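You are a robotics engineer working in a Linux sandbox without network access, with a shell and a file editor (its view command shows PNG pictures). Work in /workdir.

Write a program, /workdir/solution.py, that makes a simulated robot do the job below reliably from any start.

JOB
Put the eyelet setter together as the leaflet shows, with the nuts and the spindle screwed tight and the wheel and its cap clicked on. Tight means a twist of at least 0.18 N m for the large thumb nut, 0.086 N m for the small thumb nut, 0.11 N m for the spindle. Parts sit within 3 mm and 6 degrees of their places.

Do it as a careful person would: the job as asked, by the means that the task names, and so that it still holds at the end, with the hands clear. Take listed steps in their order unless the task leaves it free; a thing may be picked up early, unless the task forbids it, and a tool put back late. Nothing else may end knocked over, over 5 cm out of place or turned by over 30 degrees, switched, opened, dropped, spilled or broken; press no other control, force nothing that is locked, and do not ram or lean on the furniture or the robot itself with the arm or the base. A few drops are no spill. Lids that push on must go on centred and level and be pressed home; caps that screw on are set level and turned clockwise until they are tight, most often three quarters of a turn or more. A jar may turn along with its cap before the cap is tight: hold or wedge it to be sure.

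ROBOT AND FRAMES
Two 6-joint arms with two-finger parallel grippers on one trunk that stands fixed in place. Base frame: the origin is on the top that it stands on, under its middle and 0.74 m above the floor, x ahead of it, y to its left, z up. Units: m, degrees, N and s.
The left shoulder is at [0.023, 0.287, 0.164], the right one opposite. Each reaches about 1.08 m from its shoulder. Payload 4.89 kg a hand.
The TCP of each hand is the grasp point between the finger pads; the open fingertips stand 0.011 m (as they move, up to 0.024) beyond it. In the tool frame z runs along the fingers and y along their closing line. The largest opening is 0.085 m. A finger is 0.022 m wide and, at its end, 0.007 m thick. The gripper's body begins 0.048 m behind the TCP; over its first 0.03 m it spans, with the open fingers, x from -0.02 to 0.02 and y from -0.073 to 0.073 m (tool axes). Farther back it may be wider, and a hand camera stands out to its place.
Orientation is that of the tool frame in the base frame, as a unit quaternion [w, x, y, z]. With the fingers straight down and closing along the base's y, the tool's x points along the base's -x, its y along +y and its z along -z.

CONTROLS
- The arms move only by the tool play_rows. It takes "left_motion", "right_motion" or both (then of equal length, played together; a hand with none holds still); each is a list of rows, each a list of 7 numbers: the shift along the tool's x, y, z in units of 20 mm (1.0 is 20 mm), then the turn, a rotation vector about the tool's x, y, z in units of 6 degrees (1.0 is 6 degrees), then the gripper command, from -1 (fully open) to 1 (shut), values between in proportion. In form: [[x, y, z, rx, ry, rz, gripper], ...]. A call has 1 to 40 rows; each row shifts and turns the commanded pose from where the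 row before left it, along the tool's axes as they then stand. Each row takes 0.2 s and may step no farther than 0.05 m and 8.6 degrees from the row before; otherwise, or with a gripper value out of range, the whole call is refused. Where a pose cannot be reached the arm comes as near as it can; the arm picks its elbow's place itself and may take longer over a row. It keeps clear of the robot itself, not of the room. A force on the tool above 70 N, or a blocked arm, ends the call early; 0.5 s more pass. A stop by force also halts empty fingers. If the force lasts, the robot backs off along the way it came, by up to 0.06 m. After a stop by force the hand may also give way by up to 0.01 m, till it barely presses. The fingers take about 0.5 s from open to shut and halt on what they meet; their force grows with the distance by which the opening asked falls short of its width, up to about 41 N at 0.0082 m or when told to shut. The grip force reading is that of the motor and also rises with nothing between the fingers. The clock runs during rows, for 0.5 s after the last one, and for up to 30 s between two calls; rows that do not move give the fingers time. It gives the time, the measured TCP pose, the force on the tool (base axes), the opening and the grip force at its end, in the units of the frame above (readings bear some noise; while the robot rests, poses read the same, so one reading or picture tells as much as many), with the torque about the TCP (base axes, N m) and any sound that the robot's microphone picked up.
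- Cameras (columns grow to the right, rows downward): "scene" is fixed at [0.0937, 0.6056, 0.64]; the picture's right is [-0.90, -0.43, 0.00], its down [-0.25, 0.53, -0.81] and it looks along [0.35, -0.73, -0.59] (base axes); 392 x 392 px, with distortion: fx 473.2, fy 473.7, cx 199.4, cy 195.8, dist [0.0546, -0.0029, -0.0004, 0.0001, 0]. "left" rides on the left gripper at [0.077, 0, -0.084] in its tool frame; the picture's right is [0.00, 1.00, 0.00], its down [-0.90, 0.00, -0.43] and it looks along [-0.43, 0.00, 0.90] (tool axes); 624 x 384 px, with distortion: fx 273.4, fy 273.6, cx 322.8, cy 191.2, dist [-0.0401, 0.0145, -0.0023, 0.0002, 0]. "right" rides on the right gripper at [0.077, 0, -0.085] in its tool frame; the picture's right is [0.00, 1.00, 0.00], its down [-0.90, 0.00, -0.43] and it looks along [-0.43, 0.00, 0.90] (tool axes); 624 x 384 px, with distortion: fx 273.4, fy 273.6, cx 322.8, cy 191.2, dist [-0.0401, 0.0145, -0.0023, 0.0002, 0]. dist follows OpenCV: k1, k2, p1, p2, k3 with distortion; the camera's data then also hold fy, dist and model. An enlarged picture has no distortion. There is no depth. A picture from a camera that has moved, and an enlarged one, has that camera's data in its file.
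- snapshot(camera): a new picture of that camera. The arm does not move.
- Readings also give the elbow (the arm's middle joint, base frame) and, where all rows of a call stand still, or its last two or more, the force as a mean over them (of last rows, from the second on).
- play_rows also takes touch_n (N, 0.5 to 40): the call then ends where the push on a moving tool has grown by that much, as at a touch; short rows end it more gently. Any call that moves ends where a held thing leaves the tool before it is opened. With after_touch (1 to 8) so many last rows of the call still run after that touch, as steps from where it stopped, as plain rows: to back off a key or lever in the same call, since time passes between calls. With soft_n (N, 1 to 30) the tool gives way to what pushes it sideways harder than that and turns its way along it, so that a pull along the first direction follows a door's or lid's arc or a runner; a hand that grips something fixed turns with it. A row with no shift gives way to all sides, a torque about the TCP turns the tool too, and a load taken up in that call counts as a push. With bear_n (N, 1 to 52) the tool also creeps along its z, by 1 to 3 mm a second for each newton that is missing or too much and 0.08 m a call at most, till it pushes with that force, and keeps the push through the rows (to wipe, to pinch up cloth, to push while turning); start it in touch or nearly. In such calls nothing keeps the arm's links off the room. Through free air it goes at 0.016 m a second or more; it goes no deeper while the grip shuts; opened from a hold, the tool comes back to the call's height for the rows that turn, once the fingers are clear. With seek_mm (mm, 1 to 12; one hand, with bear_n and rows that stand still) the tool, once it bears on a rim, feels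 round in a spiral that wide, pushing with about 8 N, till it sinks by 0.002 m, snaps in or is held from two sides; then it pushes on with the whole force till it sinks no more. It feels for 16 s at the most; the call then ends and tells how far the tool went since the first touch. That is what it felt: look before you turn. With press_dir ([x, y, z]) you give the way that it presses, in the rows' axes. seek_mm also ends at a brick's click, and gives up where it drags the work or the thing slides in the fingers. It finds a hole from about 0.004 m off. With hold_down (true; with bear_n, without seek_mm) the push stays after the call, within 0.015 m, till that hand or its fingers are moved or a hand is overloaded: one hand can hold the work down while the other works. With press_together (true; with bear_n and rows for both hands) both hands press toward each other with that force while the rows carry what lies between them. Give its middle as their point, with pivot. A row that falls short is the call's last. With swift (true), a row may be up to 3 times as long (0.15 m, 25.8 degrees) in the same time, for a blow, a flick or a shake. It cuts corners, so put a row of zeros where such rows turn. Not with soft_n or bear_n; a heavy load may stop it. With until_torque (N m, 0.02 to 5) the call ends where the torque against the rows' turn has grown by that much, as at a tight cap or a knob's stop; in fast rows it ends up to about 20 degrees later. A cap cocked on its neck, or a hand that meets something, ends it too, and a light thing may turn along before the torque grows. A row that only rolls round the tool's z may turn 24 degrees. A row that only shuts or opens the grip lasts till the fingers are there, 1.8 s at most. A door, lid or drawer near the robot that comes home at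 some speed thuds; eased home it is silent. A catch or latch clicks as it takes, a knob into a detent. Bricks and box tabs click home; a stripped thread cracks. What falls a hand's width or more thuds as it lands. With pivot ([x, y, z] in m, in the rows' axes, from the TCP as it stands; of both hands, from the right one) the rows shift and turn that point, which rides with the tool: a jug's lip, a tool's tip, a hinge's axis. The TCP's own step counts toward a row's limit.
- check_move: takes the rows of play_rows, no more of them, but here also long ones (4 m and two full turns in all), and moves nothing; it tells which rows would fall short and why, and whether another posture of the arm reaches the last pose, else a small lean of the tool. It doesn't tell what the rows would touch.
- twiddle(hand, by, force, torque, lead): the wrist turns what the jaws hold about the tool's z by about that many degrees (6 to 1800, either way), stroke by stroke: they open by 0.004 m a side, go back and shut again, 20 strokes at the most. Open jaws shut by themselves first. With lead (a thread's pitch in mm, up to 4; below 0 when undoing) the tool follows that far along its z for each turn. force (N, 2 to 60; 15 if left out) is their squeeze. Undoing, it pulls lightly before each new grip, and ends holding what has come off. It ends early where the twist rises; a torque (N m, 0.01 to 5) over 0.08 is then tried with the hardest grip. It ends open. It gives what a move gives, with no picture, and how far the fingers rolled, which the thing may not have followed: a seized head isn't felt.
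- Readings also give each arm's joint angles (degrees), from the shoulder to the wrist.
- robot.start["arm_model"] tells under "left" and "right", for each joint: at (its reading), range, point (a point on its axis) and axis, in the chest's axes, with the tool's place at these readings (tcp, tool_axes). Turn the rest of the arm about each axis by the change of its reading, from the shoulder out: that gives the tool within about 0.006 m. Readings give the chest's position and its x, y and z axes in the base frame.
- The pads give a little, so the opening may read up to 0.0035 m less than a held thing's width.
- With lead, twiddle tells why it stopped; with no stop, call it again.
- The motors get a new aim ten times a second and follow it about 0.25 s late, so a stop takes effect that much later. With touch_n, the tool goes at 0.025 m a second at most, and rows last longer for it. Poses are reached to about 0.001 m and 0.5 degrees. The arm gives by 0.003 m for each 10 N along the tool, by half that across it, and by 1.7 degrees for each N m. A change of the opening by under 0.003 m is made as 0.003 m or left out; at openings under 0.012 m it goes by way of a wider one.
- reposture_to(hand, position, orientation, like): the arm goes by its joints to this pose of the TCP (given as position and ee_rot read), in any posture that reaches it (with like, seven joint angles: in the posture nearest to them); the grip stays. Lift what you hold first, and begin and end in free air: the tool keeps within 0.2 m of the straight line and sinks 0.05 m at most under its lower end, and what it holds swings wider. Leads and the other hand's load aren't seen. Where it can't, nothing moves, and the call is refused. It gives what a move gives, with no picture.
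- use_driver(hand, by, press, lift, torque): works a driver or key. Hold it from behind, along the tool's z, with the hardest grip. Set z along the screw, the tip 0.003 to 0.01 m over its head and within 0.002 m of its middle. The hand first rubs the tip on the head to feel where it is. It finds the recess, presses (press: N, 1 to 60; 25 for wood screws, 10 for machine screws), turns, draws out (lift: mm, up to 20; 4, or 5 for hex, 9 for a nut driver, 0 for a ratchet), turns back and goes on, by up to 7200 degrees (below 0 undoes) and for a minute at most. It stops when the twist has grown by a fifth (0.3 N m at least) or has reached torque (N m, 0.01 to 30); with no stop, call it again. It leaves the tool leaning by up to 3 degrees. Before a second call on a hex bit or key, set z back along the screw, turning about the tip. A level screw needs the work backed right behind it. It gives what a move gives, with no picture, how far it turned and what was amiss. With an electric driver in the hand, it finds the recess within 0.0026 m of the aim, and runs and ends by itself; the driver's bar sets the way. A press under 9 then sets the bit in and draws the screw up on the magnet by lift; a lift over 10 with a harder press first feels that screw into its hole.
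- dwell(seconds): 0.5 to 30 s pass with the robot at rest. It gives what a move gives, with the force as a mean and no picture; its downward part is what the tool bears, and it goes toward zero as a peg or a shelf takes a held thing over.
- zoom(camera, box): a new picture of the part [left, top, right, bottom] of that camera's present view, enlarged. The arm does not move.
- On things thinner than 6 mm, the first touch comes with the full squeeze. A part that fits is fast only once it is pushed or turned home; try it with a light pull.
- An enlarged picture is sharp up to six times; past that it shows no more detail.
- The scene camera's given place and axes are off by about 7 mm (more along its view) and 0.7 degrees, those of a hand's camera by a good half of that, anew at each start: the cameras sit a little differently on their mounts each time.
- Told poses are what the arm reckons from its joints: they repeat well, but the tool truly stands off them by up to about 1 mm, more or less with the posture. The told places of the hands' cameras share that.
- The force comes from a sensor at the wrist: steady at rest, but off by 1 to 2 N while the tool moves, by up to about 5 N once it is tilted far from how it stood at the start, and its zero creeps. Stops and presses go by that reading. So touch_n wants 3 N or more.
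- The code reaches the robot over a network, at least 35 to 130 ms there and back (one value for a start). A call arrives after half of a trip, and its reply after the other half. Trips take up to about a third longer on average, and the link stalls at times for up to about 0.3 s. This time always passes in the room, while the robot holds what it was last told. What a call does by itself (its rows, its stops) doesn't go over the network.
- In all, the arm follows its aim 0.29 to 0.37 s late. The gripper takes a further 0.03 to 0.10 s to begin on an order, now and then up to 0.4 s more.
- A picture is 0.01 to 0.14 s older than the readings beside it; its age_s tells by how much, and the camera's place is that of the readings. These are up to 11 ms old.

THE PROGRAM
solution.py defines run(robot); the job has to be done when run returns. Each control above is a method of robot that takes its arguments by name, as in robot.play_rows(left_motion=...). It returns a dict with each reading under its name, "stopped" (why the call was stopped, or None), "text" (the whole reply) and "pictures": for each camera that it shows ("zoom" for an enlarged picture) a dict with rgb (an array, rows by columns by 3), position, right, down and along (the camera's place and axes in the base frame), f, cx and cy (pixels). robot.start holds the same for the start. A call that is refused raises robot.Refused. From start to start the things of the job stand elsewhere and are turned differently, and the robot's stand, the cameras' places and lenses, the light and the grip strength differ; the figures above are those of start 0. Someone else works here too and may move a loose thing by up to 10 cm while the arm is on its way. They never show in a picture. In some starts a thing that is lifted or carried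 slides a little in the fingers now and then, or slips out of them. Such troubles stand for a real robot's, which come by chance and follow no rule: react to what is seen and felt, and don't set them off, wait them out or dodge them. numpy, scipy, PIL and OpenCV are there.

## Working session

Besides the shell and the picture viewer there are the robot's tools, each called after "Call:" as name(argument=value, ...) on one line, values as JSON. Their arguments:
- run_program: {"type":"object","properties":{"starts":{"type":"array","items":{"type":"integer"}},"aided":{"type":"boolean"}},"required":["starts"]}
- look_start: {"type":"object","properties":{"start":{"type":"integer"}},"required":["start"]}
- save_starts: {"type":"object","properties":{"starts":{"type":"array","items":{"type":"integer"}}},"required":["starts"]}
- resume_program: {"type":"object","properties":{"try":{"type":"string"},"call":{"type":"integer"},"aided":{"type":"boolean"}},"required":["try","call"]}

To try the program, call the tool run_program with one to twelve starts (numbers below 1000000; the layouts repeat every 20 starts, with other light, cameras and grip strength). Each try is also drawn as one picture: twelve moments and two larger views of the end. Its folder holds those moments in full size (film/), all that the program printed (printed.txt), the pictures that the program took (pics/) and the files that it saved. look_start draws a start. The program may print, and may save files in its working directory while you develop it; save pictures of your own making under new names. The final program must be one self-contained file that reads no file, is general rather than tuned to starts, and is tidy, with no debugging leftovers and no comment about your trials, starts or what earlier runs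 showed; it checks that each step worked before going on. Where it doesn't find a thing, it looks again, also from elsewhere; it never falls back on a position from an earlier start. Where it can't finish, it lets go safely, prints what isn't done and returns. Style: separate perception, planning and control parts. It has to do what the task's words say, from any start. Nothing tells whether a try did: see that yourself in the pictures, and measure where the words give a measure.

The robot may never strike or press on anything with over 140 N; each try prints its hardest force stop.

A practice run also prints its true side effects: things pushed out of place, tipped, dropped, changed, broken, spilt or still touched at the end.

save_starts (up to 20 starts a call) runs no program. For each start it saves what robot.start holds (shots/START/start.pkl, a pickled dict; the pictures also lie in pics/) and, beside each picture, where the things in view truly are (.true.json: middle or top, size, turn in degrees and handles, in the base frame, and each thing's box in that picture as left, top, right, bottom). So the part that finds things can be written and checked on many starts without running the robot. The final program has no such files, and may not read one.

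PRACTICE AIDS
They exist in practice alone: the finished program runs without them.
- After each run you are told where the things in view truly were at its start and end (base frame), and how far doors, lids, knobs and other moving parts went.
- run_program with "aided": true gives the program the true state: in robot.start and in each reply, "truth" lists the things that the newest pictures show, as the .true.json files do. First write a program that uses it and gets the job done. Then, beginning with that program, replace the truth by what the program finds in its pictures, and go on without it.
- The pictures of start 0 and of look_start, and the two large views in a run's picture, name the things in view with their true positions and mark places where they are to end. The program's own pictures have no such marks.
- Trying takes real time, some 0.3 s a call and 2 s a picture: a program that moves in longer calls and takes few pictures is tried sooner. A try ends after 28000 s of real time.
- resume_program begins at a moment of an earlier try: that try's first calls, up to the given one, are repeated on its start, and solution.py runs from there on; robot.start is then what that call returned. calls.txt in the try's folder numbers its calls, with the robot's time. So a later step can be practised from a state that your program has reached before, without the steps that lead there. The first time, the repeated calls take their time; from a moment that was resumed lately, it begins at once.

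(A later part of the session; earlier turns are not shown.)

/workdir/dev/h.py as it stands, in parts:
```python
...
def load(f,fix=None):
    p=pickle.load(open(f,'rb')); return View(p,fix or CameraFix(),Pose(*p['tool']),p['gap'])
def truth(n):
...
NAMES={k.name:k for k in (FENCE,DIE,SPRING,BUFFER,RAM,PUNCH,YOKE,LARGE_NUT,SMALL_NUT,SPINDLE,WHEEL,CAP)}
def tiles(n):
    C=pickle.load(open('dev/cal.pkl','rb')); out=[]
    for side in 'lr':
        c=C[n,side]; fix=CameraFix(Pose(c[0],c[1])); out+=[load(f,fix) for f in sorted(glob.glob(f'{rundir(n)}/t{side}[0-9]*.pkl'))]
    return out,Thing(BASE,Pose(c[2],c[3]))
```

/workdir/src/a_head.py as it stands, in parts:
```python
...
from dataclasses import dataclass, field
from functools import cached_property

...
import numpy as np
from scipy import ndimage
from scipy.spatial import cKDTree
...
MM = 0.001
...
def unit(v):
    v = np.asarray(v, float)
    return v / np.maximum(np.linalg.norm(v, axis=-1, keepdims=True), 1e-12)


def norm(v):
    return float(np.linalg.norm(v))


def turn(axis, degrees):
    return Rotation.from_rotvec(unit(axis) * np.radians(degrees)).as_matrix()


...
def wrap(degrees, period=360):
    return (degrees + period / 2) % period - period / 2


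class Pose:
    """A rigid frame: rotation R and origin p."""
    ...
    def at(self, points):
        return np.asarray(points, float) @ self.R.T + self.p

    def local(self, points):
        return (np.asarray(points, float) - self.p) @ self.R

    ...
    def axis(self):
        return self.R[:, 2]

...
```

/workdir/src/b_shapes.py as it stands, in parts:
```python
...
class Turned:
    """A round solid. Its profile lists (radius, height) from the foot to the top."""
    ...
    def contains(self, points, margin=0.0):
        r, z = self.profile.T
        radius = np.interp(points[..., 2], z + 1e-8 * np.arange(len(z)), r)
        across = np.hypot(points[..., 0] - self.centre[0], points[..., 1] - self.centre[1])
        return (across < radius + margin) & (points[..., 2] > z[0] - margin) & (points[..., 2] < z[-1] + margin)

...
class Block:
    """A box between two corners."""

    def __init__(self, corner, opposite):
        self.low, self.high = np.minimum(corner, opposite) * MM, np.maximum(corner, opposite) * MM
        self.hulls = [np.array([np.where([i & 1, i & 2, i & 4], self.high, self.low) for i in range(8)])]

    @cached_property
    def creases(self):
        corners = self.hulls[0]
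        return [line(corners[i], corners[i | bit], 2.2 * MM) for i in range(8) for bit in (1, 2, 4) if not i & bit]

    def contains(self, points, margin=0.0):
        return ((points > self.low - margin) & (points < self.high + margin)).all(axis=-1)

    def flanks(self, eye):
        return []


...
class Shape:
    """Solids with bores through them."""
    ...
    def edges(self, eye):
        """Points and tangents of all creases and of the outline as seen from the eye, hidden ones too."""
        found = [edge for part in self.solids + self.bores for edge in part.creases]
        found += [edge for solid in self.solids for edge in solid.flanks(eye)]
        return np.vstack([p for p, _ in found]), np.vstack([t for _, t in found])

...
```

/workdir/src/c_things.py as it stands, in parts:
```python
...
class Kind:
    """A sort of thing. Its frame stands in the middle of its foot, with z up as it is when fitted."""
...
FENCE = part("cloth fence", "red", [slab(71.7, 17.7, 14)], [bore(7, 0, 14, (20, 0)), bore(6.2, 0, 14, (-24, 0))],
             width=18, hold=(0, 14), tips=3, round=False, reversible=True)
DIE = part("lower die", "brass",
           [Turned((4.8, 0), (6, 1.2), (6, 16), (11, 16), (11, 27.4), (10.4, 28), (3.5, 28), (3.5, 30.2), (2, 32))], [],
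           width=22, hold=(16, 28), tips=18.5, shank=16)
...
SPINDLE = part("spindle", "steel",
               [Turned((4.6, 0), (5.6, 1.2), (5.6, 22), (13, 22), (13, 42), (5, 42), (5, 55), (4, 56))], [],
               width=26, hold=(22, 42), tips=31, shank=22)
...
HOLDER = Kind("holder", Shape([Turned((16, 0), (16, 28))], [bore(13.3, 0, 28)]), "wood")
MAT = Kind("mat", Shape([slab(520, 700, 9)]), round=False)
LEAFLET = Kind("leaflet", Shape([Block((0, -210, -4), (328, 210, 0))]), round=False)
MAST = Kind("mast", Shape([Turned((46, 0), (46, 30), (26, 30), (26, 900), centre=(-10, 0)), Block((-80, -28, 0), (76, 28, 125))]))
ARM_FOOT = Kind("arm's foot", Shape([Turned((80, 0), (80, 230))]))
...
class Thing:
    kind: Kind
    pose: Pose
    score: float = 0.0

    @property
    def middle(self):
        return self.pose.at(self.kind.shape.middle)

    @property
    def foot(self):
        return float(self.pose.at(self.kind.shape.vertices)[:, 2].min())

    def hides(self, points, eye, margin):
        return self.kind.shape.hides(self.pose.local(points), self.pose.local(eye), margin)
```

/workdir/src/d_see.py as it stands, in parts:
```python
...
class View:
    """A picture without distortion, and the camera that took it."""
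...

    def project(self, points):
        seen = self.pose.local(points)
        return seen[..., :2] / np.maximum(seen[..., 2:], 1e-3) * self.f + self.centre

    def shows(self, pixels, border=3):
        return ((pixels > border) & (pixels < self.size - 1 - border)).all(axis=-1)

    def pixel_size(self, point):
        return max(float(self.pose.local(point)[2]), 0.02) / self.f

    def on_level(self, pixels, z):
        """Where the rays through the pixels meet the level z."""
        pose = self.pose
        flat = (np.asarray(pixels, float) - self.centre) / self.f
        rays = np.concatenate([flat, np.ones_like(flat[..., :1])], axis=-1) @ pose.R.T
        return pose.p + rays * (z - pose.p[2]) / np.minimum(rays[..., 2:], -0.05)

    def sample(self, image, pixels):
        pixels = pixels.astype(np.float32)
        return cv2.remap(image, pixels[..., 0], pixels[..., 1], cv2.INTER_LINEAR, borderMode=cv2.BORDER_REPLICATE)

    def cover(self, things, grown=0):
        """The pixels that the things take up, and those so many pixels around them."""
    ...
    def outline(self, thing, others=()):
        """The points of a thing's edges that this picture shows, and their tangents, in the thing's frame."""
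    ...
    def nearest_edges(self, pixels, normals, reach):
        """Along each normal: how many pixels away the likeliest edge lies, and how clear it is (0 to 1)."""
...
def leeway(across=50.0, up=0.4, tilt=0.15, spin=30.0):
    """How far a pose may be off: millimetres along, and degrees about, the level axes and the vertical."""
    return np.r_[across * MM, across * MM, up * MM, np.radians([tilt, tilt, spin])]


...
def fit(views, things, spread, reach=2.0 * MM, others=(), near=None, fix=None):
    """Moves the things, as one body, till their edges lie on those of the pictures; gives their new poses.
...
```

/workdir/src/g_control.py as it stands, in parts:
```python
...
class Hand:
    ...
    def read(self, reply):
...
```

View /workdir/pics/m1.png

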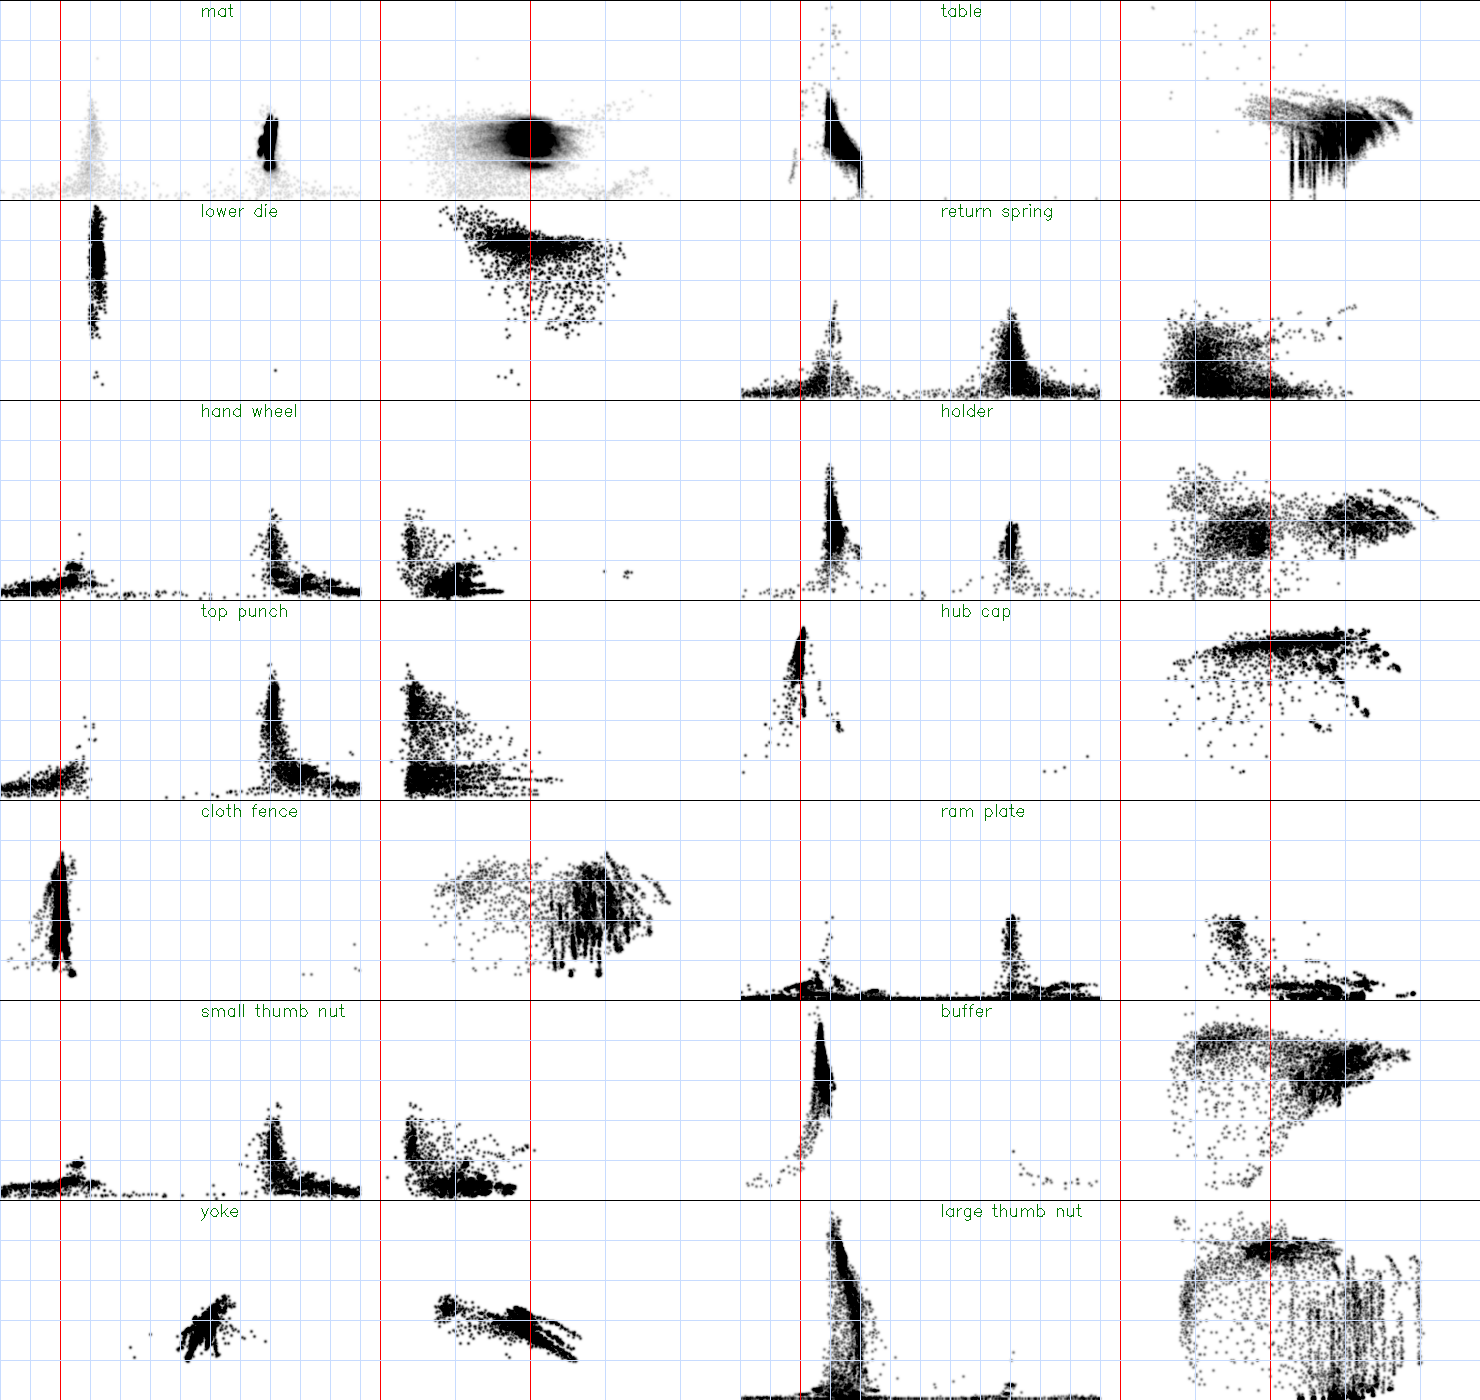

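```bash
cd /workdir && python - <<'EOF'
s=open('src/c_things.py').read()
s=s.replace('''MAT = Kind("mat"''','''HELD_DIE = Kind("die in its holder", Shape([Turned((16, 0), (16, 28), (11, 28), (11, 39.4), (10.4, 40), (3.5, 40),
                                                   (3.5, 42.2), (2, 44))]), "brass")
MAT = Kind("mat"''')
s=s.replace('''    def hides(self, points, eye, margin):''','''    @property
    def skin(self):
        return self.pose.at(self.kind.shape.skin)

    def overlaps(self, other):
        """Whether the two could not both be where they are."""
        if norm(self.middle - other.middle) > self.kind.shape.radius + other.kind.shape.radius:
            return False
        return any(np.any([solid.contains(a.pose.local(b.skin), -0.5 * MM) for solid in a.kind.shape.solids], axis=0).mean() > 0.08
                   or a.kind.shape.solids[0].contains(a.pose.local(b.middle)) for a, b in ((self, other), (other, self)))

    def hides(self, points, eye, margin):''')
open('src/c_things.py','w').write(s)
EOF
cat > src/e_find.py <<'EOF'


# ======================================================================================
# Perception: finding things
# ======================================================================================

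DIRECTIONS = 8


def colour_masks(view):
    """Where the picture could show each material, glare and reflections allowed for."""
    hue, sat, value = cv2.split(cv2.cvtColor(view.smooth / 255, cv2.COLOR_RGB2HSV))

    def tint(first, last, palest, deepest=1.0):
        return ((hue - first) % 360 < last - first) & (sat >= palest) & (sat <= deepest)

    white = (value > 0.9) & (sat < 0.14)
    return {"red": tint(-25, 13, 0.1), "orange": tint(10, 35, 0.38), "brass": tint(25, 75, 0.1) | white,
            "green": tint(100, 182, 0.15), "wood": tint(20, 65, 0.1, 0.7) | white,
            "black": (value < 0.38) | ((sat < 0.24) & (value < 0.75)),
            "steel": (sat < 0.22) | tint(185, 260, 0) | tint(15, 65, 0, 0.55) | (value < 0.3),
            "mat": tint(190, 226, 0.12, 0.52) & (value > 0.3),
            "table": tint(22, 66, 0.03, 0.58) & (value > 0.4)}


def edge_maps(view):
    """For each of some directions, how clear an edge lies across it at or beside each pixel; and the edges' strength."""
    dx, dy = (cv2.Sobel(view.smooth, cv2.CV_32F, *order, scale=1 / 8) for order in ((1, 0), (0, 1)))
    xx, yy, xy = (dx * dx).sum(axis=2), (dy * dy).sum(axis=2), (dx * dy).sum(axis=2)
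    power = np.hypot(xx - yy, 2 * xy)
    angle = np.arctan2(2 * xy, xx - yy) / 2
    grid = np.stack(np.meshgrid(*map(np.arange, view.size)), axis=-1)
    step = np.stack([np.cos(angle), np.sin(angle)], axis=-1)
    ridge = (power >= view.sample(power, grid + step)) & (power >= view.sample(power, grid - step))
    clear = ridge * power / (power + 40)
    maps = [cv2.dilate(clear * np.cos(angle - k * np.pi / DIRECTIONS) ** 12, np.ones((3, 3))) for k in range(DIRECTIONS)]
    return np.array([cv2.GaussianBlur(m.astype(np.float32), (0, 0), 0.7) for m in maps]), np.sqrt(power)


def match(views, thing, others=()):
    """How well a thing is borne out by the pictures, from 0 to 1; None if they show too little of it."""
    found, colours = [], []
    for view in views:
        points, tangents = view.outline(thing, others)
        if len(points) < 25:
            continue
        pixels, normals = view.normals(thing.pose.at(points), tangents @ thing.pose.R.T)
        slack = max(0.9, 0.35 * MM / view.pixel_size(thing.middle))
        offsets, clear = view.nearest_edges(pixels, normals, int(np.ceil(1.5 * slack)))
        found.append(clear * np.exp(-0.5 * (offsets / slack) ** 2))
        holes = [Thing(Kind("hole", Shape([hole])), thing.pose) for hole in thing.kind.shape.bores]
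        face = view.cover([thing]) & ~view.cover([view.fingers, *holes])
        colours.append(view.colours[thing.kind.colour][face])
    if not found:
        return None
    colours = np.concatenate(colours)
    return float(np.concatenate(found).mean() * min(1.0, (colours.sum() + 1) / (len(colours) + 1) / 0.65))


def attitudes(kind, stage):
    """The ways in which a thing may lie. Stage 0: as it is laid out; 1: fallen over; 2: leaning on something."""
    step = min(15.0, 0.25 / kind.shape.radius)
    half_turn = not kind.round and kind is not FENCE

    def around(rotation, step=step, whole=360):
        return [turn(Z, yaw) @ rotation for yaw in np.arange(0, whole, step)]

    if not kind.round:
        tilts = [[np.eye(3)], [turn(X, 90)], [turn(X, a) for a in (30, 60, 120, 150)]][stage]
        return [R for tilt in tilts for R in around(tilt, whole=180 if half_turn else 360)]
    if kind is SPINDLE:
        return [around(turn(Y, 90)), [np.eye(3), turn(Y, 180)], around(turn(Y, 70)) + around(turn(Y, 110))][stage]
    if stage == 0:
        return [np.eye(3)]
    if stage == 1:
        return around(turn(Y, 90), whole=180) if kind.reversible else around(turn(Y, 90)) + [turn(Y, 180)]
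    return [R for tilt in range(18, 80 if kind.reversible else 170, 18) for R in around(turn(Y, tilt), 24)]


class Search:
    """One picture, prepared for the search of things that lie on the bench."""

    PAD = 130

    def __init__(self, view, bench, known):
        self.bench = bench
        middle = view.on_level(view.size / 2, 0)
        self.view = view = view.shrunk(min(1.0, view.pixel_size(middle) / (0.9 * MM)))
        maps, strength = edge_maps(view)
        on_mat = view.cover([bench.mat])
        plain = np.where(on_mat, view.colours["mat"], view.colours["table"])
        plain |= view.cover([bench.mat], 3) & ~cv2.erode(on_mat.astype(np.uint8), np.ones((7, 7))).astype(bool)
        odd = (~plain | (strength > 25)).astype(np.uint8)
        hidden = view.cover([view.fingers, *known], 2)
        places = view.on_level(np.stack(np.meshgrid(*map(np.arange, view.size)), axis=-1), 0)
        self.free = cv2.morphologyEx(odd, cv2.MORPH_CLOSE, np.ones((5, 5))).astype(bool) & ~hidden & bench.holds(places)
        maps[:, view.cover([view.fingers, *known])] = 0.25
        self.maps = np.pad(maps, ((0, 0), (self.PAD,) * 2, (self.PAD,) * 2), constant_values=0.25)

    def strike_out(self, thing):
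        self.free &= ~self.view.cover([thing], 2)

    def windows(self, colour):
        """Boxes of pixels in which the middle of a thing of that colour could be."""
        mask = cv2.morphologyEx((self.free & self.view.colours[colour]).astype(np.uint8), cv2.MORPH_CLOSE, np.ones((15, 15)))
        mask = cv2.morphologyEx(mask, cv2.MORPH_OPEN, np.ones((7, 7)))
        for rows, columns in ndimage.find_objects(ndimage.label(mask)[0]):
            us, vs = (np.linspace(s.start, s.stop, (s.stop - s.start) // 50 + 2).astype(int) for s in (columns, rows))
            for u0, u1 in zip(us, us[1:]):
                for v0, v1 in zip(vs, vs[1:]):
                    if mask[v0:v1, u0:u1].sum() > 40:
                        yield u0, v0, u1, v1

    def guesses(self, kind, rotations):
        """For each window the best rough pose."""
        view, shape = self.view, kind.shape
        for u0, v0, u1, v1 in self.windows(kind.colour):
            anchor = np.array([u0 + u1, v0 + v1]) // 2
            floor = self.bench.floor(view.on_level(anchor, 15 * MM))
            best = None
            for rotation in rotations:
                height = floor - ((shape.vertices - shape.middle) @ rotation[2]).min()
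                pose = Pose(view.on_level(anchor, height) - rotation @ shape.middle, rotation)
                points, tangents = rough_outline(shape, tuple(np.round(unit(pose.local(view.pose.p) - shape.middle) * 6)))
                pixels, normals = view.normals(pose.at(points), tangents @ rotation.T)
                bins = np.round(np.arctan2(normals[:, 1], normals[:, 0]) / np.pi * DIRECTIONS).astype(int) % DIRECTIONS
                corners = np.clip(np.round(pixels - anchor), -self.PAD, self.PAD).astype(int) + self.PAD + [u0, v0]
                total = sliding_window_view(self.maps, (v1 - v0, u1 - u0), axis=(1, 2))[
                    bins, corners[:, 1], corners[:, 0]].mean(axis=0)
                if best is None or total.max() > best.score:
                    v, u = np.unravel_index(total.argmax(), total.shape)
                    middle = view.on_level([u0 + u, v0 + v], height)
                    best = Thing(kind, Pose(middle - rotation @ shape.middle, rotation), float(total.max()))
            yield best


@lru_cache(maxsize=None)
def rough_outline(shape, direction):
    """Some of the edge points that a shape shows from afar."""
    eye = shape.middle + 0.4 * unit(direction)
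    points, tangents = shape.edges(eye)
    shown = np.flatnonzero(~shape.hides(points, eye) & (np.abs(tangents @ unit(direction)) < 0.97))
    shown = shown[np.linspace(0, len(shown) - 1, min(len(shown), 90)).astype(int)]
    return points[shown], tangents[shown]


def confirm(views, guess, others, spread):
    """Fits a guess to the pictures that show it, and scores it."""
    views = [view for view in views if view.shows(view.project(guess.middle), -20)]
    thing = Thing(guess.kind, fit(views, [guess], spread, 2.5 * MM, others)[0])
    thing.score = match(views, thing, others) or 0.0
    return thing
EOF
python - <<'EOF'
s=open('/workdir/src/a_head.py').read()
s=s.replace("import cached_property","import cached_property, lru_cache").replace("from scipy import ndimage","from numpy.lib.stride_tricks import sliding_window_view\nfrom scipy import ndimage")
open('/workdir/src/a_head.py','w').write(s)
s=open('/workdir/src/d_see.py').read()
s=s.replace('''    def project(self, points):''','''    @cached_property
    def colours(self):
        return colour_masks(self)

    def shrunk(self, scale):
        rgb = cv2.resize(self.rgb, None, fx=scale, fy=scale, interpolation=cv2.INTER_AREA)
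        cx, cy = (self.centre + 0.5) * scale - 0.5
        return View({**self.picture, "rgb": rgb, "f": self.f * scale, "cx": cx, "cy": cy}, self.fix, self.tool, self.gap)

    def project(self, points):''')
open('/workdir/src/d_see.py','w').write(s)
EOF
cat > dev/det.py <<'EOF'
exec(open('/workdir/dev/h.py').read())
class Bench:
    def __init__(s,b):
        s.mat=Thing(MAT,Pose(b.pose.p+[.09,0,-.009])); s.leaf=Thing(LEAFLET,Pose(b.pose.p+[.157,0,0],turn(Y,-54)))
    def floor(s,p): return .009 if (np.abs(s.mat.pose.local(p)[:2])<[.26,.35]).all() else 0.
    def holds(s,p): return (p[...,0]>0.02)&(np.abs(p[...,1]-s.mat.pose.p[1])<.42)
res={}
for n in map(int,sys.argv[1:]):
    vs,b=tiles(n); bench=Bench(b); t0=time.time()
    known=[b,bench.leaf,Thing(MAST,Pose())]+[Thing(ARM_FOOT,Pose([.06,y,0])) for y in(.42,-.42)]
    S=[Search(v,bench,known) for v in vs]; tr=truth(n); t1=time.time()-t0
    for kind in [HOLDER,HELD_DIE]+[k for k in NAMES.values() if k is not DIE]:
        G=sorted((g for s in S for g in s.guesses(kind,attitudes(kind,0))),key=lambda g:-g.score); out=[]
        for g in G:
            if len(out)>=6: break
            if any(norm(g.middle-o.middle)<.004 and (kind is not FENCE or abs(wrap(g.pose.yaw-o.pose.yaw))<90) and (kind is not SPINDLE or g.pose.axis@o.pose.axis>0) for o in out): continue
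            out.append(confirm(vs,g,known,leeway(5,.5,.3,10))); out[-1].rough=g.score
        for o in out:
            near=min(tr,key=lambda t:norm(o.middle[:2]-t['centre'][:2])); d=norm(o.middle[:2]-near['centre'][:2])
            ok=(d<.003 and (near['name']==kind.name or kind is HELD_DIE and near['name']=='lower die')) or (kind is HOLDER and d>.02 and abs(o.middle[0]-b.pose.p[0]-.1)<.003)
            res.setdefault(kind.name,[]).append((ok,o.score,o.rough,n,near['name'] if d<.03 else '-'))
    print(n,round(t1,1),round(time.time()-t0,1),end='; ')
pickle.dump(res,open(f'/tmp/det{sys.argv[1]}.pkl','wb'))
EOF
cat > dev/detsum.py <<'EOF'
import pickle,numpy as np
a,b=(pickle.load(open(f'/tmp/det{n}.pkl','rb')) for n in (20,30)); print()
for k in a:
    r=a[k]+b[k]; T=sorted([x for x in r if x[0]],key=lambda x:x[1]); F=sorted([x for x in r if not x[0]],key=lambda x:-x[1])
    print(f'{k:18s} n={len(T)} low',[(round(x[1],2),x[3]) for x in T[:4]],'med',round(np.median([x[1] for x in T]),2),'rough min',round(min(x[2] for x in T),2),'false',[(round(x[1],2),x[3],x[4][-6:]) for x in F[:3]])
EOF
export OMP_NUM_THREADS=1 OPENBLAS_NUM_THREADS=1; python dev/det.py $(seq 20 29) & python dev/det.py $(seq 30 39); wait; python dev/detsum.py
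```

```text
30 1.4 6.1; 31 1.3 7.2; 32 1.2 6.3; 33 1.3 6.4; 34 1.2 6.8; 35 1.2 6.1; 36 1.2 5.9; 37 1.2 6.1; 38 1.2 6.1; 39 1.3 6.5; 20 1.5 6.9; 21 1.3 6.8; 22 1.3 6.4; 23 1.3 6.9; 24 1.2 6.3; 25 1.2 6.0; 26 1.2 6.2; 27 1.2 6.6; 28 1.2 5.6; 29 1.3 6.6; 
holder             n=41 low [(0.59, 25), (0.59, 28), (0.6, 38), (0.6, 28)] med 0.75 rough min 0.49 false [(0.72, 23, 'er die'), (0.72, 30, 'er die'), (0.71, 26, 'er die')]
die in its holder  n=21 low [(0.55, 22), (0.55, 28), (0.59, 34), (0.6, 35)] med 0.71 rough min 0.38 false [(0.48, 33, '-'), (0.48, 27, '-'), (0.47, 27, '-')]
cloth fence        n=34 low [(0.3, 30), (0.33, 29), (0.43, 37), (0.52, 32)] med 0.68 rough min 0.31 false [(0.68, 33, ' fence'), (0.66, 22, ' fence'), (0.64, 34, ' fence')]
return spring      n=43 low [(0.42, 20), (0.43, 27), (0.43, 25), (0.43, 28)] med 0.56 rough min 0.57 false [(0.54, 31, 'spring'), (0.39, 23, 'spring'), (0.35, 25, 'buffer')]
buffer             n=39 low [(0.41, 20), (0.51, 28), (0.53, 31), (0.56, 34)] med 0.66 rough min 0.79 false [(0.21, 35, 'buffer'), (0.2, 21, 'er die'), (0.18, 23, '-')]
ram plate          n=22 low [(0.39, 20), (0.4, 27), (0.46, 28), (0.51, 37)] med 0.65 rough min 0.44 false [(0.53, 36, '-'), (0.48, 24, '-'), (0.46, 38, '-')]
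top punch          n=19 low [(0.46, 36), (0.51, 28), (0.53, 20), (0.54, 34)] med 0.61 rough min 0.68 false [(0.57, 22, 'spring'), (0.55, 37, 'spring'), (0.53, 38, 'spring')]
yoke               n=29 low [(0.51, 27), (0.55, 34), (0.55, 21), (0.63, 26)] med 0.75 rough min 0.37 false [(0.52, 33, 'yoke'), (0.51, 22, 'yoke'), (0.51, 28, 'yoke')]
large thumb nut    n=40 low [(0.29, 37), (0.45, 23), (0.5, 31), (0.5, 32)] med 0.59 rough min 0.54 false [(0.37, 31, 'mb nut'), (0.29, 29, 'er die'), (0.29, 26, 'er die')]
small thumb nut    n=20 low [(0.41, 33), (0.44, 20), (0.48, 27), (0.52, 37)] med 0.63 rough min 0.73 false [(0.41, 22, 'spring'), (0.38, 21, 'spring'), (0.37, 21, ' punch')]
spindle            n=22 low [(0.32, 31), (0.39, 36), (0.39, 32), (0.4, 22)] med 0.47 rough min 0.44 false [(0.44, 37, 'pindle'), (0.44, 24, 'pindle'), (0.4, 21, 'pindle')]
hand wheel         n=48 low [(0.3, 37), (0.31, 23), (0.37, 26), (0.43, 20)] med 0.57 rough min 0.28 false [(0.44, 28, ' wheel'), (0.28, 36, ' wheel'), (0.23, 24, ' wheel')]
hub cap            n=21 low [(0.43, 28), (0.5, 31), (0.5, 34), (0.52, 26)] med 0.59 rough min 0.61 false [(0.29, 30, '-'), (0.27, 24, ' fence'), (0.26, 35, ' fence')]
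```

```bash
cd /workdir && ls && ls src dev && wc -l src/*
```

```text
dev
pics
runs
shots
solution.py
src
start0
dev:
base0.py
c1.py
cal.pkl
cal.py
cal2.py
cal3.py
calib0.py
col.py
corr0.pkl
det.py
detsum.py
e1.py
e10.py
e11.py
e2.py
e3.py
e4.py
e5.py
e6.py
e7.py
e8.py
e9.py
gridov.py
h.py
mont.py
prof.py
stitch.py
stub1.py
util.py

src:
a_head.py
b_shapes.py
c_things.py
d_see.py
e_find.py
f_plan.py
g_control.py
   99 src/a_head.py
  135 src/b_shapes.py
  123 src/c_things.py
  176 src/d_see.py
  152 src/e_find.py
   77 src/f_plan.py
  132 src/g_control.py
  894 total
```

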